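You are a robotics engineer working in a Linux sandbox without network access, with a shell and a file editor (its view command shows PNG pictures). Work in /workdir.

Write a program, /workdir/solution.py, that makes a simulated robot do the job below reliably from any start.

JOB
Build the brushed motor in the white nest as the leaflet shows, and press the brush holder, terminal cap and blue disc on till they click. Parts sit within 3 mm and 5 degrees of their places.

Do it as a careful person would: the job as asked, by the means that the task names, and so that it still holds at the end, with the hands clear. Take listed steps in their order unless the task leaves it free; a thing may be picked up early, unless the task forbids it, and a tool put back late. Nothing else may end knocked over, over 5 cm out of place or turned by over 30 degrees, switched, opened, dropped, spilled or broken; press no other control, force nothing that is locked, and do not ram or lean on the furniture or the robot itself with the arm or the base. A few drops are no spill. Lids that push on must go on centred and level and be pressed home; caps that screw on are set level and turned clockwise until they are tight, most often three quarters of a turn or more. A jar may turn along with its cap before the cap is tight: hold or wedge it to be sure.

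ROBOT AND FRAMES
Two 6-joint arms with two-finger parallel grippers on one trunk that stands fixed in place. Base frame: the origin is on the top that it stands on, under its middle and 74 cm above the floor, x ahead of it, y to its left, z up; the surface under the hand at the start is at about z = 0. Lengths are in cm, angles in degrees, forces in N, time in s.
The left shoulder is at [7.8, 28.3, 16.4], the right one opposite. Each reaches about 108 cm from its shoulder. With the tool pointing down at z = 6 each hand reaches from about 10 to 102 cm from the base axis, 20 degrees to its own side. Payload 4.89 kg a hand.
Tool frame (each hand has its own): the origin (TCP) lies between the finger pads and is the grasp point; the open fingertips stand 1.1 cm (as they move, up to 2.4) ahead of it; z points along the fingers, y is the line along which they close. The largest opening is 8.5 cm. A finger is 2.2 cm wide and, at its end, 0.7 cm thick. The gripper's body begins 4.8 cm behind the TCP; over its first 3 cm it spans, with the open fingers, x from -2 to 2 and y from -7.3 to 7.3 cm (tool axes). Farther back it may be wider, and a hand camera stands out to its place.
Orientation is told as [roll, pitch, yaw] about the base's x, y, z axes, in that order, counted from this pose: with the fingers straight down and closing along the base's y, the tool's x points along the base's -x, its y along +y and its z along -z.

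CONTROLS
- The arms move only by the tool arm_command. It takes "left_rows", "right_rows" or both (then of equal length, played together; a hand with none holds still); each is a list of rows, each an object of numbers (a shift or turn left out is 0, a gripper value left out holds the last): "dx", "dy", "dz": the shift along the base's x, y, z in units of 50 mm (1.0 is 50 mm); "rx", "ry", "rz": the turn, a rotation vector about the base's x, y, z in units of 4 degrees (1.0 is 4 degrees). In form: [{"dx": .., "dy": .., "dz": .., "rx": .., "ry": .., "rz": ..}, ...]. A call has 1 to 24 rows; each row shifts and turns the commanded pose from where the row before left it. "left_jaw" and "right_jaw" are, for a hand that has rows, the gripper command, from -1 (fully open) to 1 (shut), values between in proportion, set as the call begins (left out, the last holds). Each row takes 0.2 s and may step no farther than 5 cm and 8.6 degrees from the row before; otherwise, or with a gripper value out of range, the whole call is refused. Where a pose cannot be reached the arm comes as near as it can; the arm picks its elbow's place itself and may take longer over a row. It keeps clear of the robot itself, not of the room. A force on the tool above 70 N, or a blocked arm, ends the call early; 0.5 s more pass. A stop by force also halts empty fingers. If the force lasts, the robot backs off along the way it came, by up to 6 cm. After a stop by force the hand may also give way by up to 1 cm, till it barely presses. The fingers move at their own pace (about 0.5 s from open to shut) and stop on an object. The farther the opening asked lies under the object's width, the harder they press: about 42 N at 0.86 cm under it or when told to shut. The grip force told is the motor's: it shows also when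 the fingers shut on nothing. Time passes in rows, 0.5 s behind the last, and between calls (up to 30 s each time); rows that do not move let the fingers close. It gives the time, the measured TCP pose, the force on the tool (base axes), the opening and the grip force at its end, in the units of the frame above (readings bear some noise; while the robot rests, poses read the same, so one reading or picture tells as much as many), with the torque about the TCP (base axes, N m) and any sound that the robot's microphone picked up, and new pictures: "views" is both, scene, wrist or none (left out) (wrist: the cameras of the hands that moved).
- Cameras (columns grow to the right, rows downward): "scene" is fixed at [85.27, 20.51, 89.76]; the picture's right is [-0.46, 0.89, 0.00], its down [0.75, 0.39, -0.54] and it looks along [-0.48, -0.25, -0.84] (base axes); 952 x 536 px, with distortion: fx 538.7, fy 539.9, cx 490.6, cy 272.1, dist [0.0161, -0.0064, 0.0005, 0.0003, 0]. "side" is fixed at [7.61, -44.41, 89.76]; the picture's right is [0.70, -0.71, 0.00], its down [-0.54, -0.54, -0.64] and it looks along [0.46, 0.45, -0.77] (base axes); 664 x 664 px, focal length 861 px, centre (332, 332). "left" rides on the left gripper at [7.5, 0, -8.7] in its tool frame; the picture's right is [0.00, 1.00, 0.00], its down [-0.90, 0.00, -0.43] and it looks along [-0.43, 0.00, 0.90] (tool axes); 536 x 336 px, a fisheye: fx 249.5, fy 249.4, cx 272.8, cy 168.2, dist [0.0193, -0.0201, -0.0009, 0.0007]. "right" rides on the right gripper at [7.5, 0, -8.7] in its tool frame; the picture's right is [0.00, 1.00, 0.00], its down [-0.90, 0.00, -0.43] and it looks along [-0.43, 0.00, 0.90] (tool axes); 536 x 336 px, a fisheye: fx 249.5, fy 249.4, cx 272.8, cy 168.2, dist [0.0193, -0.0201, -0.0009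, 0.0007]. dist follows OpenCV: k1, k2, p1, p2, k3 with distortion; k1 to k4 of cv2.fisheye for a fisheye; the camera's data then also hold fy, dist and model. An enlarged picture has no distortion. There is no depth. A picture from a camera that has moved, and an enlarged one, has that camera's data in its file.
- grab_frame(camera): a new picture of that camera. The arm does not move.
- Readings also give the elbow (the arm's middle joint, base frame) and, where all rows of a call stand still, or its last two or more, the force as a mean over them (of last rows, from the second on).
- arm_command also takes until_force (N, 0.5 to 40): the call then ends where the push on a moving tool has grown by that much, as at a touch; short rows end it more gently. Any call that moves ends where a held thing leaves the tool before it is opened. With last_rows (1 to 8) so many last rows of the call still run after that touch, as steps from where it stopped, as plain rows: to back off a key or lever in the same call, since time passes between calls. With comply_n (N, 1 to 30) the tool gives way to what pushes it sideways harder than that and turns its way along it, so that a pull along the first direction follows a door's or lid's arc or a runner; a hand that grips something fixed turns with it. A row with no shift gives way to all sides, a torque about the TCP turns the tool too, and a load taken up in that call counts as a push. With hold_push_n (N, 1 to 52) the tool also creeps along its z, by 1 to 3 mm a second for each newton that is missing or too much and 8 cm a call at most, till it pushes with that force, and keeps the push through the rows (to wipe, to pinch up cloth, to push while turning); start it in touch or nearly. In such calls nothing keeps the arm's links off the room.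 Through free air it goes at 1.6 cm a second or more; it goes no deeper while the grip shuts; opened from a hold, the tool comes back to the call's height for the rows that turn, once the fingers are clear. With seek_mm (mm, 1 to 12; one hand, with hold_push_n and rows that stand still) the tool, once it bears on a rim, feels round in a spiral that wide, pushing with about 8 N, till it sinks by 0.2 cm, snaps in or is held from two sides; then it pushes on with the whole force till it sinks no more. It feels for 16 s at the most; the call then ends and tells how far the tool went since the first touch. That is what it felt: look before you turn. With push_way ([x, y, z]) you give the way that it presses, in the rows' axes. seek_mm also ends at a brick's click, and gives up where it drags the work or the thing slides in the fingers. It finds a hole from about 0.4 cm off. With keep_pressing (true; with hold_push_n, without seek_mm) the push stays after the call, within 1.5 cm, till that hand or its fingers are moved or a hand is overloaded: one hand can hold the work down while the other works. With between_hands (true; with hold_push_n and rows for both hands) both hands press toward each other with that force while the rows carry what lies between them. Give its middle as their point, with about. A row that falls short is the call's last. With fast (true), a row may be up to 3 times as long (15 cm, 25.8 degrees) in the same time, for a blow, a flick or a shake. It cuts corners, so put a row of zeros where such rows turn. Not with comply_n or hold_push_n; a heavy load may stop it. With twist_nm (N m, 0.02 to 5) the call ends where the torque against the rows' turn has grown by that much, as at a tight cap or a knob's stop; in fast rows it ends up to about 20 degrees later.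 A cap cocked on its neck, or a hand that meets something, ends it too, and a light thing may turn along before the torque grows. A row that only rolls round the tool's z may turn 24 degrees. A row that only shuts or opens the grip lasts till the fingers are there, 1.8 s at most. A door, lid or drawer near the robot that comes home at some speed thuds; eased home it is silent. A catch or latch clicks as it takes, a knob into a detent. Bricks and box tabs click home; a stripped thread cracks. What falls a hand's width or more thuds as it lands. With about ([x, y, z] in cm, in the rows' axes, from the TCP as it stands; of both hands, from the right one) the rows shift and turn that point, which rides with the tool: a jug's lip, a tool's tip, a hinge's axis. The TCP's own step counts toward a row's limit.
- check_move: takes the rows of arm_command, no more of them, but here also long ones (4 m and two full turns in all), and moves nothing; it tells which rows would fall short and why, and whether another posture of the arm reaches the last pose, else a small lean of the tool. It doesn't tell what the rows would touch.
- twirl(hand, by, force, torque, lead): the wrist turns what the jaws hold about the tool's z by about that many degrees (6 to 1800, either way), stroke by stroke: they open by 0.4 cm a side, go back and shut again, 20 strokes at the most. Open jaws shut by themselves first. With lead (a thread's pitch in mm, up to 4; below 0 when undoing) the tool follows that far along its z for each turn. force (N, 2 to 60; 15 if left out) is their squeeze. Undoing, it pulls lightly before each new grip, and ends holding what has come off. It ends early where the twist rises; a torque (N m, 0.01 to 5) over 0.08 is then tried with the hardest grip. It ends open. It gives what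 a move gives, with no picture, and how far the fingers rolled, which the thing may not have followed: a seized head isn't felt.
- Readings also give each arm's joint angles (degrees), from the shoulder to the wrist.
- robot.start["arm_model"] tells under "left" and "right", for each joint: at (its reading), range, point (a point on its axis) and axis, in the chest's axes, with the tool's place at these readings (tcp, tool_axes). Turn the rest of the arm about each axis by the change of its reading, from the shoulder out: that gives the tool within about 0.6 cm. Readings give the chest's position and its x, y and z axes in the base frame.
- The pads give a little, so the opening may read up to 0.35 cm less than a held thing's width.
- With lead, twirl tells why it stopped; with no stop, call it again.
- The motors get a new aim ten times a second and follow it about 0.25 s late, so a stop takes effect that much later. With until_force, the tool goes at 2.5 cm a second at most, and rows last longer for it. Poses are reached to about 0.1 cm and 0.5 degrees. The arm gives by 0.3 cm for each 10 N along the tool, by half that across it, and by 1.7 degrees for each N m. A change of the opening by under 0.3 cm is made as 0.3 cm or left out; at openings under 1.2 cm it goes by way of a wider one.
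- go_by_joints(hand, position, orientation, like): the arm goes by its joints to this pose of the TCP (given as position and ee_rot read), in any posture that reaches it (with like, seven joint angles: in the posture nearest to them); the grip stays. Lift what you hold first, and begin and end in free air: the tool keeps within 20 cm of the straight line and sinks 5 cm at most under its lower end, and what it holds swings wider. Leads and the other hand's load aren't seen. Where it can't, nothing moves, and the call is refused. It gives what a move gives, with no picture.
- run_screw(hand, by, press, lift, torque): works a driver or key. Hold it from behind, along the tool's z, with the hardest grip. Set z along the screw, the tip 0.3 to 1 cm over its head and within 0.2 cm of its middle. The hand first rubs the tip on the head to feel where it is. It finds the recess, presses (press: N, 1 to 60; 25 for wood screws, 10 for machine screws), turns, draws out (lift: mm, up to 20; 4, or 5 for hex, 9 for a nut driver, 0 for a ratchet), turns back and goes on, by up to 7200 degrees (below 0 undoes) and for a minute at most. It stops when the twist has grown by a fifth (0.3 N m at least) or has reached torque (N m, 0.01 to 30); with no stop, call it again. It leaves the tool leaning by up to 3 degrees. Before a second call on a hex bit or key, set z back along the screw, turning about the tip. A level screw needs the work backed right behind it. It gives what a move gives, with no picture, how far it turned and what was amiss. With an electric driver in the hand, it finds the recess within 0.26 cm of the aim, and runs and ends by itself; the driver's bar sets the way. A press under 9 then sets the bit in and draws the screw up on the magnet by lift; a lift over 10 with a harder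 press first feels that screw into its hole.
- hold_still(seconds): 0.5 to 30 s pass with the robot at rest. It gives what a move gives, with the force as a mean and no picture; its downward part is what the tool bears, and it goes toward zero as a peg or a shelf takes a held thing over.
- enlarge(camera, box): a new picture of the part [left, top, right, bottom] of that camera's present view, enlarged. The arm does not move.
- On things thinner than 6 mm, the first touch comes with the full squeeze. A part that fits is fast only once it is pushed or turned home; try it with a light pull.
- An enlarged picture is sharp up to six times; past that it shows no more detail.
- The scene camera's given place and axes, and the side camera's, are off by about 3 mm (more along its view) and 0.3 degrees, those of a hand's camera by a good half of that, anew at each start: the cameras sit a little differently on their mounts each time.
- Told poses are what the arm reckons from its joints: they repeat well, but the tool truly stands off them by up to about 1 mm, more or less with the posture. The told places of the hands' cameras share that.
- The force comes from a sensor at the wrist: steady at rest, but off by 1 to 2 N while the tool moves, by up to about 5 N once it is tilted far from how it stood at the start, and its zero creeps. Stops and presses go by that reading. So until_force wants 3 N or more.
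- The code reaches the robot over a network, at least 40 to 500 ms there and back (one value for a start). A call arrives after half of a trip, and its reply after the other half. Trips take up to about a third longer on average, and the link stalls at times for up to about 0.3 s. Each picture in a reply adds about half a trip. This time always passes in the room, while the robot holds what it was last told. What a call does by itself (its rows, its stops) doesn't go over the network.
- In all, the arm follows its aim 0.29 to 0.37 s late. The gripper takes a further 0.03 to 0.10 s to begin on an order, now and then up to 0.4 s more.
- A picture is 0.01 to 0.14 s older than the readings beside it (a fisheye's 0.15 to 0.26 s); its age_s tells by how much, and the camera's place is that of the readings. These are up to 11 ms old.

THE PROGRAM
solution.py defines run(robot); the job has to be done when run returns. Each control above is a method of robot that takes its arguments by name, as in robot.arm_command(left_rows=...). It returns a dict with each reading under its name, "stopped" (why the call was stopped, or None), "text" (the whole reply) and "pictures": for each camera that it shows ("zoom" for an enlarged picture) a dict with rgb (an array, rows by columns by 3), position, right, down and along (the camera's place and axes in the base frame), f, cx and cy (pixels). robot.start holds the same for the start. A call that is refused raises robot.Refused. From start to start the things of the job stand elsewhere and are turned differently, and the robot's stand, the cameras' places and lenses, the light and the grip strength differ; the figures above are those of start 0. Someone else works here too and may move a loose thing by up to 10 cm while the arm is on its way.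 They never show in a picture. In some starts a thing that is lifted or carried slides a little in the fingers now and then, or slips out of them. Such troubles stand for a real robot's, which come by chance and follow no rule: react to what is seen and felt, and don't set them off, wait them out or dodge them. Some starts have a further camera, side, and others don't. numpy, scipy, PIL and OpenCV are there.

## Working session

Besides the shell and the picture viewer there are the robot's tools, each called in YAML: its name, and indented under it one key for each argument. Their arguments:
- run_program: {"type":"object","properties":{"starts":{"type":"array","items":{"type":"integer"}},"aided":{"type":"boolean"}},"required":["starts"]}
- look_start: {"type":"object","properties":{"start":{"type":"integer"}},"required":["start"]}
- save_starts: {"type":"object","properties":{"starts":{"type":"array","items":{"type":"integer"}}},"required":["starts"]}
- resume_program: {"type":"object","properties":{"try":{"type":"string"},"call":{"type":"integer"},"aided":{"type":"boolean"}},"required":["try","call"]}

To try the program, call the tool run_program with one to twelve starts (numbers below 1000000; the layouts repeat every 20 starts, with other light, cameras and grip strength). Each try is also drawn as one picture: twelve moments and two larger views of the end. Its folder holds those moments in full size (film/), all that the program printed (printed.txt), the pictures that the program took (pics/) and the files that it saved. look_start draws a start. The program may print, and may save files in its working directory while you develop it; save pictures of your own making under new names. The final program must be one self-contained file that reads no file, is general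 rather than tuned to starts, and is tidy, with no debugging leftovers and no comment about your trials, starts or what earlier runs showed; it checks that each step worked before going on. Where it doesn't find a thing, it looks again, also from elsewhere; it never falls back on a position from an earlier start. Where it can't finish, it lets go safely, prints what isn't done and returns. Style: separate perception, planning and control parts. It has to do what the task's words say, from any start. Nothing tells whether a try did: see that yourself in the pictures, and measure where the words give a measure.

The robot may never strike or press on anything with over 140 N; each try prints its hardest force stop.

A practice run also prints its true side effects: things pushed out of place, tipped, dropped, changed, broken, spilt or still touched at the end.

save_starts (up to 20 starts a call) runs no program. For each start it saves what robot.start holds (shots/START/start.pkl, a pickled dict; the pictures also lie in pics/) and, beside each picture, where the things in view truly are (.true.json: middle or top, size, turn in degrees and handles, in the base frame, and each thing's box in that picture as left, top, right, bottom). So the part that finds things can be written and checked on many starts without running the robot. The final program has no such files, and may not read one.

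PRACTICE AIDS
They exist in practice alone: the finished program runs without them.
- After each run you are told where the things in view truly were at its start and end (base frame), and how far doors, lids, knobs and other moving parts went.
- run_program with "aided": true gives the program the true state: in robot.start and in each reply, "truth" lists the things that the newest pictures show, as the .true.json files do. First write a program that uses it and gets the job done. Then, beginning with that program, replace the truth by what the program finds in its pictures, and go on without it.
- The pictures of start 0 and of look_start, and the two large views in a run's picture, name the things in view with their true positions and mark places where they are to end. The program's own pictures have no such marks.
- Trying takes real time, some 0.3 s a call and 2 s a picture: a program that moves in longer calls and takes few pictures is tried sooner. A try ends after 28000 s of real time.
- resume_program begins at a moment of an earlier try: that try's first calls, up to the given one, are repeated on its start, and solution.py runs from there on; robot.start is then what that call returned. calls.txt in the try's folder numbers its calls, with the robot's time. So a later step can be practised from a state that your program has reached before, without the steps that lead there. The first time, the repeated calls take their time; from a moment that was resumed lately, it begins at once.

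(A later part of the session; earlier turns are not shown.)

```bash
cd /workdir && cat src/p2_perception.py
```

```text
# ======================================================================================
# Perception: colours find the parts, their round edges measure them
# ======================================================================================

CELL = 0.15  # the grid on which parts are searched for
SURE = 0.4  # a sighting with a lower score may well be something else


def camera_pose(shot):
    u, _, vt = np.linalg.svd(np.array([shot["right"], shot["down"], shot["along"]], float).T)
    return Pose(shot["position"], u @ vt)


def lens_pixels(lens, tangents):
    """Where directions fall in a hand camera's plain picture."""
    radius = np.linalg.norm(tangents, axis=-1, keepdims=True) + 1e-9
    if lens.get("model") == "fisheye":
        angle = np.arctan(radius)
        bent = angle * (1 + sum(k * angle ** (2 * i + 2) for i, k in enumerate(lens["dist"])))
        tangents = tangents * bent / radius
    return np.array([lens["cx"], lens["cy"]]) + lens["f"] * tangents


def sample(image, pixels):
    """The image's values at the pixels, and zero outside it."""
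    grid = pixels.astype(np.float32).reshape(-1, pixels.shape[-2], 2)
    values = cv2.remap(image, grid[..., 0], grid[..., 1], cv2.INTER_LINEAR)
    return values.reshape(pixels.shape[:-1] + image.shape[2:])


def ramp(value, zero, one):
    return np.clip((value - zero) / (one - zero), 0, 1)


def colour_maps(rgb):
    """How much each pixel has of each named colour; brightness counts from the bench's."""
    logs = np.log(cv2.GaussianBlur(rgb.astype(np.float32), (0, 0), 0.7) + 4)
    red, blue = logs[..., 0] - logs[..., 1], logs[..., 2] - logs[..., 1]
    green = ramp(red, -0.2, -0.35) * ramp(blue, 0.05, -0.1)
    bench = logs[..., 1][green > 0.9]
    light = logs[..., 1] - np.median(bench if bench.size > 2000 else logs[..., 1])
    grey = ramp(abs(red), 0.35, 0.2) * ramp(abs(blue + 0.05), 0.45, 0.3)
    return {"green": green * ramp(light, -1.4, -1.0), "grey": grey,
            "metal": ramp(red, -0.25, -0.1) * ramp(blue, 0.3, 0.15),
            "white": grey * ramp(light, -0.1, 0.15), "black": grey * ramp(light, 0.2, -0.1),
            "dark": ramp(light, -0.2, -0.6), "blue": ramp(blue, 0.15, 0.4),
            "yellow": ramp(blue, -0.3, -0.5) * ramp(red, -0.3, -0.1) * ramp(red, 0.6, 0.45),
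            "brass": ramp(blue, -0.5, -0.7),
            "copper": ramp(blue, -0.2, -0.4) * ramp(red, 0.2, 0.4),
            "orange": ramp(blue, -0.2, -0.4) * ramp(red, 0.48, 0.62)}


class View:
    """An enlarged picture from a hand camera, with the hand as it stood."""

    def __init__(self, shot, mount_error, hand, opening):
        self.rgb, self.focus = shot["rgb"], shot["f"]
        self.centre = np.array([shot["cx"], shot["cy"]])
        self.told_camera = camera_pose(shot)
        self.camera = self.told_camera @ mount_error
        self.hand, self.opening = hand, opening

    @cached_property
    def colours(self):
        return colour_maps(self.rgb)

    @cached_property
    def gradients(self):
        """The products of the colour gradients: xx, xy and yy."""
        image = cv2.GaussianBlur(np.sqrt(self.rgb.astype(np.float32) / 255 + 0.01), (0, 0), 1.2)
        dy, dx = np.gradient(image, axis=(0, 1))
        return np.dstack([(a * b).sum(axis=2) for a, b in ((dx, dx), (dx, dy), (dy, dy))])

    def project(self, points):
        """The pixels of points in the camera's frame."""
        return self.centre + self.focus * points[..., :2] / np.maximum(points[..., 2:], 0.1)

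    def pixels(self, points):
        return self.project(self.camera.to_inner(points))

    def contrast(self, pixels, normals):
        """How much faster the colour changes across a line than along it."""
        xx, xy, yy = np.moveaxis(sample(self.gradients, pixels), -1, 0)
        across = normals[..., 0] ** 2 * xx + 2 * normals.prod(axis=-1) * xy + normals[..., 1] ** 2 * yy
        return np.maximum(np.sqrt(abs(across)) - np.sqrt(abs(xx + yy - across)), 0)

    def sees(self, points, bodies):
        """Which points lie in the picture, hidden neither by the fingers nor by the bodies."""
        pixels = self.pixels(points)
        seen = np.all((pixels > 3) & (pixels < np.array(self.rgb.shape[1::-1]) - 4), axis=-1)
        rays = unit(self.camera.p - points)
        for part, pose in bodies:
            spots = points[:, None] + np.arange(0.15, 13, 0.15)[:, None] * rays[:, None]
            seen &= ~part.contains(pose.to_inner(spots)).any(axis=1)
        start, way = self.hand.to_inner(points), rays @ self.hand.R + 1e-9
        for corners in finger_boxes(self.opening) + [[-0.1], [0.1]]:
            crossings = (corners[:, None] - start) / way
            enters, leaves = crossings.min(axis=0).max(axis=1), crossings.max(axis=0).min(axis=1)
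            seen &= leaves < np.maximum(enters, 0)
        return seen


class Outline:
    """The edges of a part that one view shows, to be laid onto the picture."""

    def __init__(self, view, part, pose, others=()):
        points, directions = part.edges
        eye = pose.to_inner(view.camera.p)
        if not pose.upright and np.hypot(*eye[:2]) > 0.8 * abs(eye[2]):
            points, directions = map(np.vstack, zip(part.edges, part.flanks(eye)))
        seen = view.sees(pose.to_outer(points), [(part, pose), *others])
        self.view, self.points, self.directions = view, points[seen], directions[seen]
        self.found = np.zeros(len(self.points), bool)

    def lay(self, pose, shifts=np.zeros(3)):
        """The edges' pixels and normals, for a pose and shifts in the camera's frame."""
        points = pose.to_outer(self.points)
        along = (self.view.project(points + 0.01 * self.directions @ pose.R.T)
                 - self.view.project(points))
        normals = along[:, ::-1] * [1, -1] / (np.linalg.norm(along, axis=1, keepdims=True) + 1e-9)
        return self.view.project(points + shifts[..., None, :]), normals

    def scores(self, pose, shifts):
        """How well the edges lie on the picture's, for each shift of the pose."""
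        camera = self.view.camera
        contrast = self.view.contrast(*self.lay(camera.inverse() @ pose, shifts @ camera.R))
        return (contrast / (contrast + 0.01)).sum(axis=1) / max(len(self.points), 40)

    def best_of(self, poses, shifts):
        """Of all poses with all shifts, the one that lies best on the picture's edges."""
        scores = [self.scores(pose, shifts) for pose in poses]
        i, j = np.unravel_index(np.argmax(scores), (len(poses), len(shifts)))
        return poses[i].shifted(shifts[j])

    def snap(self, pose, reach):
        """Pairs each edge point with a strong and near edge within reach pixels."""
        pixels, self.normals = self.lay(pose)
        steps = np.arange(-reach, reach + 0.1, 0.25)
        normals = self.normals[:, None]
        contrast = self.view.contrast(pixels[:, None] + steps[:, None] * normals, normals)
        contrast = ndimage.gaussian_filter1d(contrast, 2, axis=1, mode="nearest")
        middle, steps = contrast[:, 1:-1], steps[1:-1]
        peaks = (middle >= contrast[:, :-2]) & (middle > contrast[:, 2:]) & (middle > 0.004)
        weights = peaks * np.sqrt(middle) * np.exp(-(steps / reach) ** 2)
        self.found = peaks.any(axis=1)
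        self.targets = pixels + steps[weights.argmax(axis=1), None] * self.normals

    def misses(self, pose):
        gaps = self.view.project(pose.to_outer(self.points)) - self.targets
        return (gaps * self.normals).sum(axis=1)[self.found]

    def support(self, pose):
        """The share of the edge points that have an edge of the picture at their place."""
        near = max(1.0, 0.02 * self.view.focus / pose.p[2])
        return np.sum(abs(self.misses(pose)) < near) / max(len(self.points), 40)


def fit_outlines(outlines, poses_of, spread, reaches=(4, 3, 2.5), blur=3.0):
    """Finds the values, about spread in size, for which poses_of lays the outlines best.

    Neighbouring edge points err together, so each counts as being off by blur pixels.
    Before each round the edges are paired anew within its reach, unless that is zero.
    """
    def misses(values, tolerance):
        gaps = np.concatenate([o.misses(pose) for o, pose in zip(outlines, poses_of(values))])
        softened = np.sign(gaps) * tolerance * np.sqrt(np.log1p((gaps / tolerance) ** 2))
        return np.concatenate([softened / blur, values / spread])

    values = np.zeros(len(spread))
    for reach in reaches:
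        if reach:
            for outline, pose in zip(outlines, poses_of(values)):
                outline.snap(pose, reach)
        values = least_squares(misses, values, x_scale=spread, args=(reach / 3 or 20,)).x
    return values, np.mean([o.support(pose) for o, pose in zip(outlines, poses_of(values))])


def grid(reach, step, *directions):
    """Shifts that cover a line or a square."""
    steps = np.arange(-math.ceil(reach / step), math.ceil(reach / step) + 1) * step
    return np.stack(np.meshgrid(*[steps] * len(directions)), -1).reshape(
        -1, len(directions)) @ np.array(directions, float)


def measure_standing(view, part, guess, reach, others=()):
    """The pose of an upright part within reach of the guess, and its edges' support."""
    outline = Outline(view, part, guess, others)
    if len(outline.points) < 20:
        return guess, 0.0
    step = max(2.5 * np.linalg.norm(guess.p - view.camera.p) / view.focus, reach / 30)
    start = outline.best_of([guess], grid(reach, min(step, 0.1), heading(0), heading(90)))
    if part.plate:
        start = outline.best_of([start.turned(yaw * UP) for yaw in np.arange(-90, 90, 0.6)],
                                np.zeros((1, 3)))
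    outline = Outline(view, part, start, others)
    if len(outline.points) < 20:
        return guess, 0.0

    def pose_of(values):
        return start.shifted([values[0], values[1], 0]).turned(values[2] * UP)

    values, support = fit_outlines([outline], lambda v: [view.camera.inverse() @ pose_of(v)],
                                   np.array([1.0, 1.0, 5.0 if part.plate else 1e-3]))
    return pose_of(values), support


def measure_fallen(view, part, guesses, reach):
    """The pose of a part that has tipped over, near one of the guesses, and its edges' support."""
    shifts, starts = grid(reach, max(0.08, reach / 9), heading(0), heading(90)), []
    for guess in guesses:
        outline = Outline(view, part, guess)
        if len(outline.points) >= 20:
            scores = outline.scores(guess, shifts)
            starts.append((scores.max(), guess.shifted(shifts[scores.argmax()])))

    def refine(start):
        def pose_of(values):
            rotation = values[3] * UP + values[4] * start.R[:, 1]
            return start.turned(rotation, part.middle(start)).shifted(values[:3])

        values, support = fit_outlines(
            [Outline(view, part, start)], lambda v: [view.camera.inverse() @ pose_of(v)],
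            np.array([1.0, 1.0, 0.15, 10.0, 3.0]), reaches=(6, 4, 2.5))
        return pose_of(values), support

    starts.sort(key=lambda start: -start[0])
    return max((refine(start) for _, start in starts[:6]), key=lambda fit: fit[1],
               default=(guesses[0], 0.0))


def fallen_guesses(part, place, tilts, yaw=0.0, spread=180.0):
    """Poses in which the part may lie at the place, tipped toward about yaw."""
    step = min(10, 25 / part.fallen_grip[1])
    return [part.tipped(place, yaw + turned, tilt) for tilt in tilts
            for turned in (np.arange(-spread, spread, step * (1 if 45 < tilt < 135 else 3))
                           if tilt < 175 else [0])]


def measure_held(view, part, held):
    """The pose of a part in the tool's frame, from near held, and its edges' support."""
    foot = Pose(-part.rings[0][1] * UP)

    def refine(start):
        top = start @ foot.inverse()

        def pose_of(values):
            return top.shifted(view.hand.R @ values[:3]).turned(view.hand.R @ values[3:]) @ foot

        values, support = fit_outlines(
            [Outline(view, part, start)], lambda v: [view.camera.inverse() @ pose_of(v)],
            np.array([0.3, 0.2, 0.3, 0.7, 2.0, 1e-3]))
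        return pose_of(values), support

    pose = view.hand @ held
    outline, top = Outline(view, part, pose), pose @ foot.inverse()
    near = refine(outline.best_of([pose], grid(0.3, 0.03, heading(0), heading(90))))
    # Between the pads the part can only slide in their plane and swing about the closing line.
    closing, ray = view.hand.R[:, 1], unit(top.p - view.camera.p)
    slides = grid(1.2, 0.03, unit(np.cross(ray, closing)))[:, None] + grid(1.2, 0.2, ray)
    slid = outline.best_of([top.turned(pitch * closing) @ foot for pitch in range(-20, 21, 2)],
                           slides.reshape(-1, 3))
    far = refine(slid)
    pose, support = far if far[1] > near[1] + 0.05 else near
    return view.hand.inverse() @ pose, support


def measure_on_motor(view, part, seat, others, heights):
    """The pose of a part near the motor's axis at one of the heights, and its edges' support."""
    fits = []
    for height in heights:
        start = seat.shifted(height * UP)
        outline = Outline(view, part, start, others)
        if len(outline.points) < 20:
            continue
        shifts = grid(0.12, 0.04, heading(0), heading(90))[:, None] + grid(0.15, 0.05, UP)
        start = outline.best_of([start], shifts.reshape(-1, 3))
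        values, support = fit_outlines([outline], lambda v: [view.camera.inverse() @ start.shifted(v)],
                                       np.array([0.1, 0.1, 0.2]))
        fits.append((start.shifted(values), support))
    return max(fits, key=lambda fit: fit[1], default=(seat, 0.0))


def measure_turn(view, part, pose):
    """The pose, turned about its axis onto the nearest of the part's marks."""
    if not part.marks:
        return pose
    colour, inner, outer, height, first, number = part.marks
    angles = np.arange(0, 360, 0.5)
    points = np.linspace(inner, outer, 12)[:, None, None] * np.array([*map(heading, first + angles)])
    amount = sample(view.colours[colour], view.pixels(pose.to_outer(points + height * UP))).mean(0)
    period = 360 / number
    rough = np.angle(amount @ np.exp(2j * np.pi * angles / period), deg=True) / number
    # Each mark counts the same, so that the sides that the camera sees of them cancel.
    offsets = wrap(angles - rough, period)
    marks = np.round((angles - rough) / period).astype(int) % number
    amount = amount * (abs(offsets) < 40)
    weights, moments = np.bincount(marks, amount), np.bincount(marks, amount * offsets)
    seen = weights > 0.1 * weights.max()
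    if seen.sum() < 2:
        return None
    return pose @ Pose([0, 0, 0], turn((rough + np.mean(moments[seen] / weights[seen])) * UP))


def outline_of_nest(view, nest, built):
    """The nest's edges paired with the picture's, however far along its view the camera is off."""
    best, best_support = None, 0.4
    for depth in sorted(np.arange(-1.3, 1.35, 0.13), key=abs):
        guess = nest.shifted(depth * view.camera.R[:, 2])
        pose, support = measure_standing(view, NEST, guess, 1.0, motor_bodies(guess, built))
        if support > best_support:
            best, best_support = pose, support
        if best_support > 0.7:
            break
    if best is None:
        return None
    outline = Outline(view, NEST, best, motor_bodies(best, built))
    outline.snap(view.camera.inverse() @ best, 4)
    return outline


def calibrate(views, nest, built):
    """How a camera sits on its mount and where the nest stands, from views all round it."""
    outlines = list(filter(None, (outline_of_nest(view, nest, built) for view in views)))
    if len(outlines) < 3:
        return None

    def unknowns(values):
        return (Pose(values[:3], turn(values[3:6])),
                nest.shifted([values[6], values[7], 0]).turned(values[8:]))

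    def poses_of(values):
        error, pose = unknowns(values)
        return [(outline.view.told_camera @ error).inverse() @ pose for outline in outlines]

    spread = np.array([0.2, 0.2, 0.35, 0.2, 0.2, 0.2, 1.0, 1.0, 0.1, 0.1, 5.0])
    values, support = fit_outlines(outlines, poses_of, spread, reaches=(0, 4, 3), blur=5.0)
    return unknowns(values) if support > 0.5 else None


def motor_bodies(nest, built):
    return [(part, nest @ Pose(part.seat * UP)) for part in built]


def ring_kernel(inner, outer):
    """A mean over a ring, on the search grid."""
    cells = math.ceil(outer / CELL) + 1
    radius = CELL * np.hypot(*np.mgrid[-cells:cells + 1, -cells:cells + 1])
    kernel = ramp(radius, outer + CELL / 2, outer - CELL / 2)
    if inner:
        kernel *= ramp(radius, inner - CELL / 2, inner + CELL / 2)
    return (kernel / kernel.sum()).astype(np.float32)


def likeness(view, colours, middle, reach):
    """Places on a grid around the middle, and how well the rings of colour match there."""
    rim = math.ceil(max(colour[2] for colour in colours) / CELL) + 1
    steps = CELL * np.arange(-round(reach / CELL) - rim, round(reach / CELL) + rim + 1)
    places = np.stack(np.meshgrid(middle[0] + steps, middle[1] + steps, [middle[2]]), -1)[:, :, 0]
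    match, shares = 1.0, 0.0
    for colour, inner, outer, height, least in colours:
        plane = sample(view.colours[colour], view.pixels(places + height * UP))
        share = cv2.filter2D(plane, -1, ring_kernel(inner, outer))
        match, shares = match * np.clip(share / least, 0, 1), shares + share / len(colours)
    return places[rim:-rim, rim:-rim], (match * (0.9 + 0.1 * shares))[rim:-rim, rim:-rim]


def likely_places(view, colours, height):
    """The places in a wide view where the rings of colour match, best first, and how well."""
    places, match = likeness(view, colours, view.camera.at_height(height).p, 0.75 * view.camera.p[2])
    peaks = np.argwhere((match == ndimage.maximum_filter(match, 21)) & (match > 0.3))
    return sorted(((places[i, j], match[i, j]) for i, j in peaks), key=lambda peak: -peak[1])


def shows_foot(view, part, pose):
    """Whether a lying part turns its foot to the camera, where the pose has its top."""
    if not part.face or not 60 < pose.tilt < 120:
        return False
    colour, inner, outer, height, least = part.face
    around = np.array([*map(heading, range(0, 360, 5))])
    points = pose.to_outer(np.linspace(inner, outer, 8)[:, None, None] * around + height * UP)
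    facing = unit(view.camera.p - pose.to_outer(height * UP)) @ pose.R[:, 2]
    return facing > 0.15 and sample(view.colours[colour], view.pixels(points)).mean() < least


def recognise(view, part, guess, reach):
    """The pose of the part within reach of the guess, or None if it is not there."""
    if guess.upright:
        pose, support = measure_standing(view, part, guess, reach)
        on_bench = guess.p[2] < 1
        if support < 0.4 or (on_bench and likeness(view, part.colours, pose.p, CELL)[1].max() < 0.4):
            return None
        return measure_turn(view, part, pose)
    guesses = fallen_guesses(part, part.middle(guess), part.falls, guess.yaw, 20)
    pose, support = measure_fallen(view, part, guesses, reach)
    if support < 0.3 or pose.upright:
        return None
    return pose.turned(180 * UP, part.middle(pose)) if shows_foot(view, part, pose) else pose


@dataclass
class Sighting:
    part: Part
    pose: Pose
    score: float
    camera: np.ndarray

    @cached_property
    def sight_line(self):
        """Points on the line from the bench through what was seen, most of the way to the camera."""
        spot = (self.pose.p + self.part.colours[0][3] * UP if self.pose.upright
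                else self.part.middle(self.pose))
        ray = unit(self.camera - spot)
        return spot + np.arange(-spot[2], 25, 0.25)[:, None] * ray / ray[2]

    def falls_on(self, part, pose):
        """Whether what was seen may just as well be a piece of the other part."""
        return part.distance(pose.to_inner(self.sight_line)).min() < 0

    def matches(self, part, pose, reach=1.5):
        return (self.part is part and self.pose.upright == pose.upright
                and apart(self.pose, pose) < reach)


def search(view, part):
    """The places in a wide view that look like the upright part."""
    sightings = []
    for place, match in likely_places(view, part.colours, part.rest)[:8]:
        guess = Pose(place, turn([0, 0, 90]))
        if view.sees(guess.to_outer(part.edges[0]), ()).mean() > 0.9:
            pose, support = measure_standing(view, part, guess, 0.6)
            sightings.append(Sighting(part, pose, match * support, view.camera.p))
    return sightings


def search_fallen(view, part, stands_alone):
    """The places in a wide view that look like the part tipped over and like nothing else."""
    sightings = []
    for place, match in likely_places(view, part.fallen_colours, 0):
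        guesses = fallen_guesses(part, place, part.falls)
        if (len(sightings) < 4 and stands_alone(Sighting(part, guesses[-1], match, view.camera.p))
                and view.sees(place + part.radius * grid(1, 1, heading(0), heading(90)), ()).all()):
            pose, support = measure_fallen(view, part, guesses, 1.2)
            sightings.append(Sighting(part, pose, match * support, view.camera.p))
    return sightings


class Scene:
    """What the pictures so far tell of the bench."""
    SEARCH_ORDER = (NEST, DISC, ROTOR, CAP, BRUSH_HOLDER, SLEEVE, MAGNET, CAN)  # plainest first
    CORNER, SIZE = np.array([-30.0, -80.0]), (140, 160)  # of the bench's map, in cells of 1 cm

    def __init__(self):
        self.sightings, self.doubts, self.built = [], [], []
        self.fixtures = {MAST: Pose([0, 0, 0])}
        self.bare = np.zeros(self.SIZE, bool)
        self.cells = np.dstack([*(np.indices(self.SIZE) + self.CORNER[:, None, None]), 0 * self.bare])

    def take_in(self, view):
        """Notes the bare bench and the standing parts that a wide view shows."""
        self.bare |= sample(view.colours["green"], view.pixels(self.cells)) > 0.7
        for part in self.SEARCH_ORDER:
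            if part in self.built or part in self.fixtures:
                continue
            fresh = search(view, part)
            for old in self.sightings:
                if (old.part is part and old.pose.upright
                        and not any(new.matches(part, old.pose) for new in fresh)
                        and view.sees(old.pose.to_outer(1.5 * part.edges[0]), ()).all()):
                    old.score *= 0.3
            self.add(fresh)

    def take_in_fallen(self, view, part):
        """Notes where a wide view may show the part tipped over."""
        others = [other for other in self.places().items() if other[0] is not part]
        clutter = self.clutter()

        def stands_alone(seen):
            return (self.read(clutter, seen.sight_line).max() < 0
                    and not any(seen.falls_on(*other) for other in others))

        self.add(search_fallen(view, part, stands_alone))

    def add(self, sightings):
        for seen in sightings:
            seen.score *= 0.3 ** sum(seen.matches(*doubt, reach=0.7) for doubt in self.doubts)
        self.sightings += sightings

    def doubt(self, part, pose):
        """Notes that the part is not at that place."""
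        self.doubts.append((part, pose))
        for old in self.sightings:
            if old.matches(part, pose):
                old.score *= 0.05

    def confirm(self, part, pose):
        """Notes a place that a close view has shown."""
        self.forget(part)
        self.sightings.append(Sighting(part, pose, 0.8, pose.p + 30 * UP))
        if part is ROTOR:
            self.fixtures.setdefault(STAND, pose.at_height(0))

    def forget(self, part):
        self.sightings = [old for old in self.sightings if old.part is not part]
        self.doubts = [doubt for doubt in self.doubts if doubt[0] is not part]

    def places(self, least_score=0.15):
        """The likeliest pose of each thing; no two are given the same spot of a picture."""
        places = dict(self.fixtures)
        if NEST in places:
            places.update(motor_bodies(places[NEST], self.built))
        for part in self.SEARCH_ORDER:
            free = [seen for seen in self.sightings
                    if seen.part is part and part not in places and seen.score > least_score
                    and not any(seen.falls_on(*other) for other in places.items())]
            if free:
                places[part] = max(free, key=lambda seen: seen.score).pose
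            if part is ROTOR and free:
                places.setdefault(STAND, places[ROTOR].at_height(0))
        return places

    def clutter(self):
        """A map of how deep each cell lies in a large patch that is neither bench nor a part."""
        covered = ~self.bare
        for part, pose in self.places(SURE).items():
            covered &= part.distance(pose.at_height(0).to_inner(self.cells)) > 1.5
        patches, _ = ndimage.label(ndimage.binary_opening(covered, np.ones((3, 3))))
        covered = (patches > 0) & (np.bincount(patches.ravel())[patches] > 60)
        return ndimage.distance_transform_edt(covered) - ndimage.distance_transform_edt(~covered)

    def read(self, bench_map, points):
        return ndimage.map_coordinates(bench_map, (points[:, :2] - self.CORNER).T, order=1,
                                       mode="nearest")
```

```bash
cd /workdir && cat src/p3_planning.py src/p4_control.py
```

```text
# ======================================================================================
# Planning: how to hold the hand and which way to go, clear of everything on the bench
# ======================================================================================

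HOVER = 18.0  # a height of the TCP at which the fingertips clear the whole motor
HIGH = 38.0  # a height of the TCP at which the hand clears the leaflet
WRIST_RANGE = 165.0
LEANING_WRIST_RANGE = 80.0  # within this, the wrist of a leaning hand stays clear of the bench
MOST_LEAN = 75.0
LEAST_STRETCH = 28.0  # nearer to its base, an arm gets in its own way
ALL_ROUND = range(0, 360, 30)
SPARE_OPENING = 1.5  # how much wider than a part the fingers open


def hand_points(opening):
    """Points spread through the gripper and its camera, in the tool's frame."""
    points = []
    for low, high in [*finger_boxes(opening), *HAND_BOXES]:
        pitch = 0.8 if low[2] > -7 else 1.6
        lines = [np.linspace(a, b, math.ceil((b - a) / pitch) + 1) for a, b in zip(low, high)]
        points.append(np.stack(np.meshgrid(*lines), -1).reshape(-1, 3))
    return np.concatenate(points)


def straightened(tool):
    return Pose(tool.p, tool_axes(tool.yaw))


def lowest(pose, points):
    return pose.to_outer(points)[:, 2].min()


class Obstacles:
    """The known things as solids, and whatever else covers the bench as hills as steep as the leaflet."""

    def __init__(self, scene, leave_out=()):
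        self.scene, depth = scene, scene.clutter()
        self.bodies = [body for body in scene.places(least_score=0.02).items()
                       if body[0] not in leave_out]
        self.hills = np.minimum(1 + depth * np.where(depth > 0, 1.4, 3), 28)

    def gap(self, points):
        """About how near the points come to any obstacle other than the bench."""
        hills = self.scene.read(self.hills, points)
        low = points[points[:, 2] < points[:, 2].min() + 18]
        return min([(points[:, 2] - hills).min() / 2]
                   + [part.distance(pose.to_inner(low)).min() for part, pose in self.bodies])


def arm_polar(arm, point):
    """The arm's swing about its base, and its stretch, with the wrist over the point."""
    offset = (np.asarray(point) - arm.base)[:2]
    distance = max(np.linalg.norm(offset), WRIST_OFFSET)
    swing = bearing(offset) + SIDES[arm.side] * math.degrees(math.asin(WRIST_OFFSET / distance))
    return swing, math.sqrt(distance ** 2 - WRIST_OFFSET ** 2)


def arm_swing(arm, pose):
    return arm_polar(arm, pose.to_outer([0, 0, -WRIST_BACK]))[0]


def wrist_turn(arm, pose):
    return wrap(pose.yaw - arm_swing(arm, pose))


def pulled_in(arm, pose):
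    """The upright pose, drawn toward the arm's base if it is too far out for its height."""
    excess = arm_polar(arm, pose.p)[1] - 10 - math.sqrt(79 ** 2 - (pose.p[2] + 8) ** 2)
    return pose.shifted(max(excess, 0) * unit(arm.base - pose.at_height(0).p))


def arc_path(arm, swing, stretch):
    """Poses that take the hand up, then round the arm's base."""
    path = [pulled_in(arm, arm.aim.at_height(HIGH))]
    swing0, stretch0 = arm_polar(arm, path[0].p)
    twist0 = wrist_turn(arm, path[0])
    count = math.ceil(max(abs(swing - swing0) / 4, abs(stretch - stretch0) / 2.5,
                          abs(swing - swing0 - twist0) / 7.5, 1))
    for share in np.linspace(0, 1, count + 1)[1:]:
        angle = swing0 + share * (swing - swing0)
        place = (arm.base + (stretch0 + share * (stretch - stretch0)) * heading(angle)
                 + WRIST_OFFSET * heading(angle - 90 * SIDES[arm.side]) + HIGH * UP)
        path.append(Pose(place, tool_axes(angle + (1 - share) * twist0)))
    return path


def glide(arm, start, goal):
    """Poses on the line to the goal, turning the way that keeps the wrist within its range."""
    first, last = (arm_swing(arm, pose) + wrist_turn(arm, pose) for pose in (start, goal))
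    unturned = start.turned(-first * UP), goal.turned(-last * UP)
    shares = np.linspace(0, 1, int(abs(last - first) / 100) + 2)[1:]
    return [unturned[0].toward(unturned[1], s).turned((first + s * (last - first)) * UP)
            for s in shares]


def routes(arm, obstacles, start, goal, points):
    """Ways up, across and down to the goal that keep the points clear; the lowest come first."""
    middle = start.toward(goal, 0.5)
    detour = Pose([max(middle.p[0] + 8, 24), 0.5 * middle.p[1], 0], middle.R)
    least = max(start.p[2], goal.p[2])
    for stops in ([goal], [detour, goal]):
        for height in [*np.arange(least, HIGH, 3.0), max(HIGH, least)]:
            path = [start.at_height(height)]
            for stop in stops:
                path += glide(arm, path[-1], stop.at_height(height))
            if all(obstacles.gap(a.toward(b, share).to_outer(points)) > 0.6
                   for a, b in zip(path, path[1:]) for share in np.linspace(0, 1, 13)):
                yield path + [goal]
                break


def best_first(arm, obstacles, choices, points):
    """Of (tool pose, cost) choices, the poses with room round them: roomy and cheap first."""
    ranked = []
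    for pose, cost in choices:
        gap, wrist = obstacles.gap(pose.to_outer(points)), wrist_turn(arm, pose)
        if gap > 0.1 and abs(wrist) < (WRIST_RANGE if pose.tilt > 140 else LEANING_WRIST_RANGE):
            effort = abs(wrist - wrist_turn(arm, arm.aim)) / 400 + abs(wrist) / 400
            ranked.append((cost + effort - 2 * min(gap, 1.5), pose))
    return [pose for _, pose in sorted(ranked, key=lambda entry: entry[0])]


def standing_grasps(part, pose, turn_known):
    """Grasps from straight above, each with its cost."""
    width, height = part.grip
    place = pose.p + (height + tip_reach(width)) * UP
    # With two marks lined up toward the camera, their turn is read best.
    lined_up = turn_known and part.marks and part.marks[-1] == 2
    first = pose.yaw if lined_up else 0
    return [(Pose(place, tool_axes(first + yaw)), abs(wrap(yaw, 180)) / 60 if lined_up else 0)
            for yaw in range(0, 360, 15)]


def leaning_grasps(part, pose, yaws, leans):
    """Grasps turned by the yaws from the part and leaning toward the camera, each with its cost."""
    if pose.upright:
        spot, floor = pose.p + (part.grip[1] + 0.8) * UP, pose.p[2] + 0.3
    else:
        spot, floor = part.middle(pose), 0.15
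    choices = []
    for yaw, lean in product(yaws, leans):
        axes = tool_axes(pose.yaw + yaw, -lean)
        width = part.width(pose, axes[:, 1])
        tool = Pose(spot + (0.8 - tip_reach(width)) * axes[:, 2], axes)
        tool = tool.shifted(max(floor - lowest(tool, hand_points(width)), 0) * UP)
        cost = leans.index(lean)
        # A shallower grasp is worse, but it clears a plate beside the part.
        choices += [(tool, cost), (tool.shifted(0.6 * UP), cost + 6)]
    return choices


def good_grasps(part, pose, turn_known):
    """Groups of grasps in which the part can be fitted, or stood up if it has fallen."""
    if pose.upright:
        return [standing_grasps(part, pose, turn_known)]
    yaws = ALL_ROUND if pose.tilt > 172 else [180]
    return [leaning_grasps(part, pose, yaws, [min(lean, pose.tilt) for lean in (30, 15, 0)])]


def awkward_grasps(part, pose):
    """Groups of grasps that serve to get the part out of a tight place."""
    leans = [0, 15, -15, 30, -30]
    if not 30 < pose.tilt < 160:
        return [leaning_grasps(part, pose, ALL_ROUND, leans)]
    across, by_its_ends = [0, 180], [90, 270]
    ways = [across] if part in (ROTOR, DISC) else [across, by_its_ends]
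    return [leaning_grasps(part, pose, yaws, leans) for yaws in ways]


def grasps(arm, scene, part, pose, groups):
    """The grasps that have room round them, the best first, each with the opening it needs."""
    leave_out = (part, STAND) if part is ROTOR and pose.upright else (part,)
    obstacles, found = Obstacles(scene, leave_out), []
    for choices in groups:
        opening = part.width(pose, choices[0][0].R[:, 1]) + SPARE_OPENING
        tools = best_first(arm, obstacles, choices, hand_points(opening))
        found += [(tool, opening) for tool in tools]
    return found


def can_right(held):
    """Whether a lean of the hand brings the part in it near enough to upright."""
    return abs(held.R[1, 2]) < 0.5 and -35 < pitch_for(held.R[:, 2]) < 155


def put_downs(arm, scene, part, held):
    """Tool poses for setting the part down in the open, if possible on its foot; best first."""
    if can_right(held):
        lean, yaws = min(pitch_for(held.R[:, 2]), MOST_LEAN), (-50, 0, 50)
    else:
        lean, yaws = pitch_for(arm.aim.R[2]), (-50, 50)
    obstacles = Obstacles(scene, leave_out=(part,))
    hand, load = hand_points(arm.opening + SPARE_OPENING), held.to_outer(part.hull)
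    choices = []
    for place in arm.nest.at_height(0).p + grid(24, 4, heading(0), heading(90)):
        swing, stretch = arm_polar(arm, place)
        room = obstacles.gap(place[None])
        if stretch < LEAST_STRETCH or room < part.radius:
            continue
        for yaw in yaws:
            tool = Pose(place, tool_axes(swing + yaw, lean))
            height = max(0.2 - lowest(tool, hand), -lowest(tool, load))
            cost = (apart(tool, arm.nest) + apart(tool, arm.aim) / 2) / 30 - min(room, 12) / 4
            choices.append((tool.shifted(height * UP), cost))
    # The part gets room to drop flat and to be taken again.
    room = held.to_outer(np.vstack([part.hull * [k, k, 1] for k in (0.3, 1, 1.7, 2.4)]))
    return best_first(arm, obstacles, choices, np.vstack([hand, room]))


def seats(arm, scene, part, held):
    """The part's poses in the finished motor that suit the hand, the best first."""
    number = part.marks[-1] if part.marks else 24
    poses = [arm.nest @ Pose(part.seat * UP, turn(360 / number * i * UP)) for i in range(number)]
    obstacles = Obstacles(scene, leave_out=(part, NEST, *scene.built))
    tools = best_first(arm, obstacles, [(pose @ held.inverse(), 0) for pose in poses],
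                       hand_points(arm.opening + SPARE_OPENING))
    return [tool @ held for tool in tools]


def deepest(part, seat, held):
    """Where letting down ends: a little past the seat, but with the fingers out of the can."""
    tool, height = seat @ held.inverse(), -0.5
    if part in (MAGNET, ROTOR):
        fingers = tool.to_outer(hand_points(part.grip[0]))
        over_can = fingers[np.linalg.norm((fingers - seat.p)[:, :2], axis=1) < CAN.radius + 0.15]
        height = max(height, part.entry + 0.1 - over_can[:, 2].min())
    return tool.shifted(height * UP)


def over_motor(arm, scene, part, contact, yaws):
    """Tool poses for the fingertips' contact (opening, height) with a seated part, best first."""
    opening, height = contact
    place = arm.nest.to_outer((part.seat + height + tip_reach(opening)) * UP)
    choices = [(Pose(place, tool_axes(arm.nest.yaw + yaw)), 0) for yaw in yaws]
    obstacles = Obstacles(scene, leave_out=(part, NEST, *scene.built))
    return best_first(arm, obstacles, choices, hand_points(opening + SPARE_OPENING))


def press_poses(arm, scene, part):
    """Tool poses with the fingertips on the part's top; on the cap they stand beside its tabs."""
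    return over_motor(arm, scene, part, part.press, range(0, 360, 180 if part is CAP else 30))


def cap_grasps(arm, scene):
    """Grasps of the seated cap from which the camera sees both its tabs beside the disc."""
    return over_motor(arm, scene, CAP, CAP.grip, (90, 270))


def inspection_poses(arm):
    """Tool poses from which the camera sees the motor's top; the first is the nearest."""
    place, swing = arm.nest.at_height(HOVER).p, arm_polar(arm, arm.nest.p)[0]
    wrist = wrist_turn(arm, arm.aim)
    return [Pose(place, tool_axes(arm.aim.yaw)),
            Pose(place, tool_axes(swing + wrist - math.copysign(90, wrist)))]


def lookouts(arm):
    """Tool poses from which the camera overlooks the bench; the first four cover its middle."""
    places = ((42, 18, 0), (42, -18, 0), (22, -20, 0), (24, 14, 0), (32, 0, 90), (40, 36, 0),
              (36, -36, 0), (58, 20, 0), (58, -20, 0))
    return [pulled_in(arm, Pose([x, SIDES[arm.side] * y, 34], tool_axes(yaw)))
            for x, y, yaw in places]


def calibration_poses(arm, scene, nest):
    """Tool poses from which the camera sees the nest from different sides and heights."""
    obstacles, points = Obstacles(scene), hand_points(arm.opening)
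    swing, poses = arm_polar(arm, nest.p)[0], []
    for yaw, offset in ((-150, (7, 0, 16)), (-90, (0, 0, 8)), (-45, (0, 6, 24)), (0, (0, 0, 8)),
                        (90, (0, 0, 8)), (135, (0, 6, 24))):
        pose = Pose(nest.p + turn((swing + yaw) * UP) @ offset, tool_axes(swing + yaw))
        while obstacles.gap(pose.to_outer(points)) < 1.5 and pose.p[2] < HIGH:
            pose = pose.shifted(UP)
        poses.append(pose)
    return poses
# ======================================================================================
# Control: moving, gripping and taking pictures
# ======================================================================================

ROW_SHIFT, ROW_TURN, MOST_ROWS = 5.0, 4.0, 24  # the rows' units, and rows in a call
GIVE = np.array([0.012, 0.012, 0.033])  # how far the upright tool yields to each newton


class Trouble(Exception):
    """A step did not work."""


def row(shift=(0, 0, 0), rotation=(0, 0, 0)):
    values = [*np.divide(shift, ROW_SHIFT), *np.divide(rotation, ROW_TURN)]
    return dict(zip(("dx", "dy", "dz", "rx", "ry", "rz"), map(float, values)))


def rows_between(start, end, step, turn_step):
    shift, rotation = end.p - start.p, turn_between(start.R, end.R)
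    count = math.ceil(max(np.linalg.norm(shift) / step, np.linalg.norm(rotation) / turn_step, 1))
    return [row(shift / count, rotation / count)] * count


class Arm:
    """One arm with its gripper and its camera."""

    def __init__(self, robot, side):
        self.robot, self.side = robot, side
        self.base = np.array([*robot.start["arm_model"][side]["point"][0][:2], 0.0])
        self.reading = robot.start
        self.aim = self.pose
        self.lens = robot.start["pictures"][side]
        self.mounts = [self.pose.inverse() @ camera_pose(self.lens)]  # as told with each picture
        self.mount_error = Pose([0, 0, 0])
        self.nest = None  # where this arm's own readings put the nest
        self.force_in_air = np.zeros(3)
        self.clicks = 0

    @property
    def pose(self):
        angles = self.reading[f"{self.side}_ee_rot"]
        axes = Rotation.from_euler("xyz", angles, degrees=True).as_matrix() @ FINGERS_DOWN
        return Pose(self.reading[f"{self.side}_position"], axes)

    @property
    def opening(self):
        return self.reading[f"{self.side}_opening"]

    @property
    def force(self):
        return np.array(self.reading[f"{self.side}_contact_force"]) - self.force_in_air

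    @property
    def camera_on_tool(self):
        return Pose(np.median([mount.p for mount in self.mounts], axis=0),
                    Rotation.from_matrix([mount.R for mount in self.mounts]).mean().as_matrix())

    def seat(self, part):
        return self.nest @ Pose(part.seat * UP)

    def call(self, control, **arguments):
        try:
            return getattr(self.robot, control)(**arguments)
        except self.robot.Refused as refusal:
            raise Trouble(f"{control} was refused: {refusal}") from refusal

    def command(self, rows, opening=None, **options):
        """Sends one call and keeps track of the commanded pose; returns why it stopped."""
        if opening is not None:
            options[f"{self.side}_jaw"] = float(np.clip(1 - 2 * opening / FULL_OPENING, -1, 1))
        self.reading = self.call("arm_command", **{f"{self.side}_rows": rows}, **options)
        self.clicks += any("heard" in line and ("snap" in line or "click" in line)
                           for line in self.reading["text"].splitlines())
        for r in rows:
            self.aim = Pose(self.aim.p + ROW_SHIFT * np.array([r["dx"], r["dy"], r["dz"]]),
                            turn(ROW_TURN * np.array([r["rx"], r["ry"], r["rz"]])) @ self.aim.R)
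        # The joints land a little beside their aim, so small differences are averaged.
        measured = self.pose
        gap = measured.p - self.aim.p
        twist = np.linalg.norm(turn_between(self.aim.R, measured.R))
        self.aim = Pose(self.aim.p + gap * np.where(abs(gap) < 0.15, 0.3, 1.0),
                        self.aim.toward(measured, 0.3 if twist < 1 else 1.0).R)
        return self.reading["stopped"]

    def follow(self, path, step=4.0, opening=None, rest_between=True):
        """Goes through the poses in free air and comes to rest."""
        rows, here = [], self.aim
        for pose in path:
            if np.linalg.norm([pose.p - here.p, turn_between(here.R, pose.R)]) > 0.01:
                rows += rows_between(here, pose, step, 8.0) + [row()] * rest_between
                here = pose
        rows.append(row())
        for first in range(0, len(rows), MOST_ROWS):
            if self.command(rows[first:first + MOST_ROWS], opening):
                raise Trouble(self.reading["stopped"])
        if 0.3 < np.linalg.norm(self.pose.p - here.p) < 3:
            self.command(rows_between(self.aim, here, step, 8.0) + [row()])
        if np.linalg.norm(self.pose.p - here.p) > 0.5:
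            raise Trouble(f"the {self.side} arm did not get where it was sent")

    def tare(self):
        """Takes the present force reading, in free air, as zero."""
        self.force_in_air = self.force_in_air + self.force

    def can_follow(self, path):
        """Whether the arm reaches all of the path without meeting the robot itself."""
        rows = []
        for start, end in zip([self.aim, *path], path):
            rows += rows_between(start, end, 200.0, 180.0)
        try:
            reply = self.call("check_move", **{f"{self.side}_rows": rows})
        except Trouble:
            return False
        return "fall short" not in reply["text"]

    def feel_to(self, pose, force):
        """Goes straight to the pose until something pushes back; returns whether it did."""
        length = np.linalg.norm(pose.p - self.aim.p)
        rows = rows_between(self.aim, pose, max(0.25, length / (MOST_ROWS - 1)), 2.0)
        return bool(self.command(rows, until_force=force))

    def push(self, force):
        """Presses straight down with a steady force, giving way to what pushes sideways."""
        aside = np.clip(GIVE * self.force * [1, 1, 0], -0.1, 0.1) * (self.force[2] > 10)
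        self.command([row(aside)] + [row()] * 5, hold_push_n=force, push_way=[0, 0, -1])

    def seek(self, width):
        """Presses down lightly and feels round in a spiral that wide until the tool sinks."""
        self.command([row()] * 2, hold_push_n=8, seek_mm=10 * width, push_way=[0, 0, -1])

    def ease_off(self):
        """Takes back a push, which outlasts the call that made it."""
        for _ in range(5):
            if max(self.force[2], *abs(self.force[:2])) < 3.5:
                break
            self.command([row(GIVE * np.maximum(self.force, [-20, -20, 0])), row()])

    def set_opening(self, opening):
        self.command([row()], opening)

    def release(self):
        """Opens a little if the fingers are squeezing."""
        if self.reading[f"{self.side}_grip_force"] > 5:
            self.set_opening(self.opening + SPARE_OPENING)

    def picture(self, u, v, half):
        """An enlarged view; u, v and half are tangents of angles from the camera's axis."""
        height, width = self.lens["rgb"].shape[:2]
        ends = lens_pixels(self.lens, np.array([[u - half, v], [u + half, v]]))
        left = float(np.clip(ends[0, 0], 0, width - 20))
        right = float(np.clip(ends[1, 0], left + 16, width))
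        middle = float(np.clip(ends[:, 1].mean(), 6, height - 6))
        reply = self.call("enlarge", camera=self.side, box=[left, middle - 6, right, middle + 6])
        shot = reply["pictures"]["zoom"]
        self.mounts.append(self.pose.inverse() @ camera_pose(shot))
        hand = camera_pose(shot) @ self.camera_on_tool.inverse()
        return View(shot, self.mount_error, hand, self.opening)

    def look_at(self, point, radius):
        """An enlarged view of a ball around the point."""
        x, y, z = (self.pose @ self.camera_on_tool).to_inner(point)
        return self.picture(x / z, y / z, radius * math.hypot(x, y, z) / z ** 2)

    def look_at_part(self, part, pose, margin):
        spread = part.height * (0.22 if pose.upright else 0.55)
        return self.look_at(pose.to_outer(0.65 * part.height * UP), part.radius + spread + margin)

    def look_around(self):
        """A wide view of the bench under and around the hand."""
        return self.picture(0.0, -0.55, 0.72)
```

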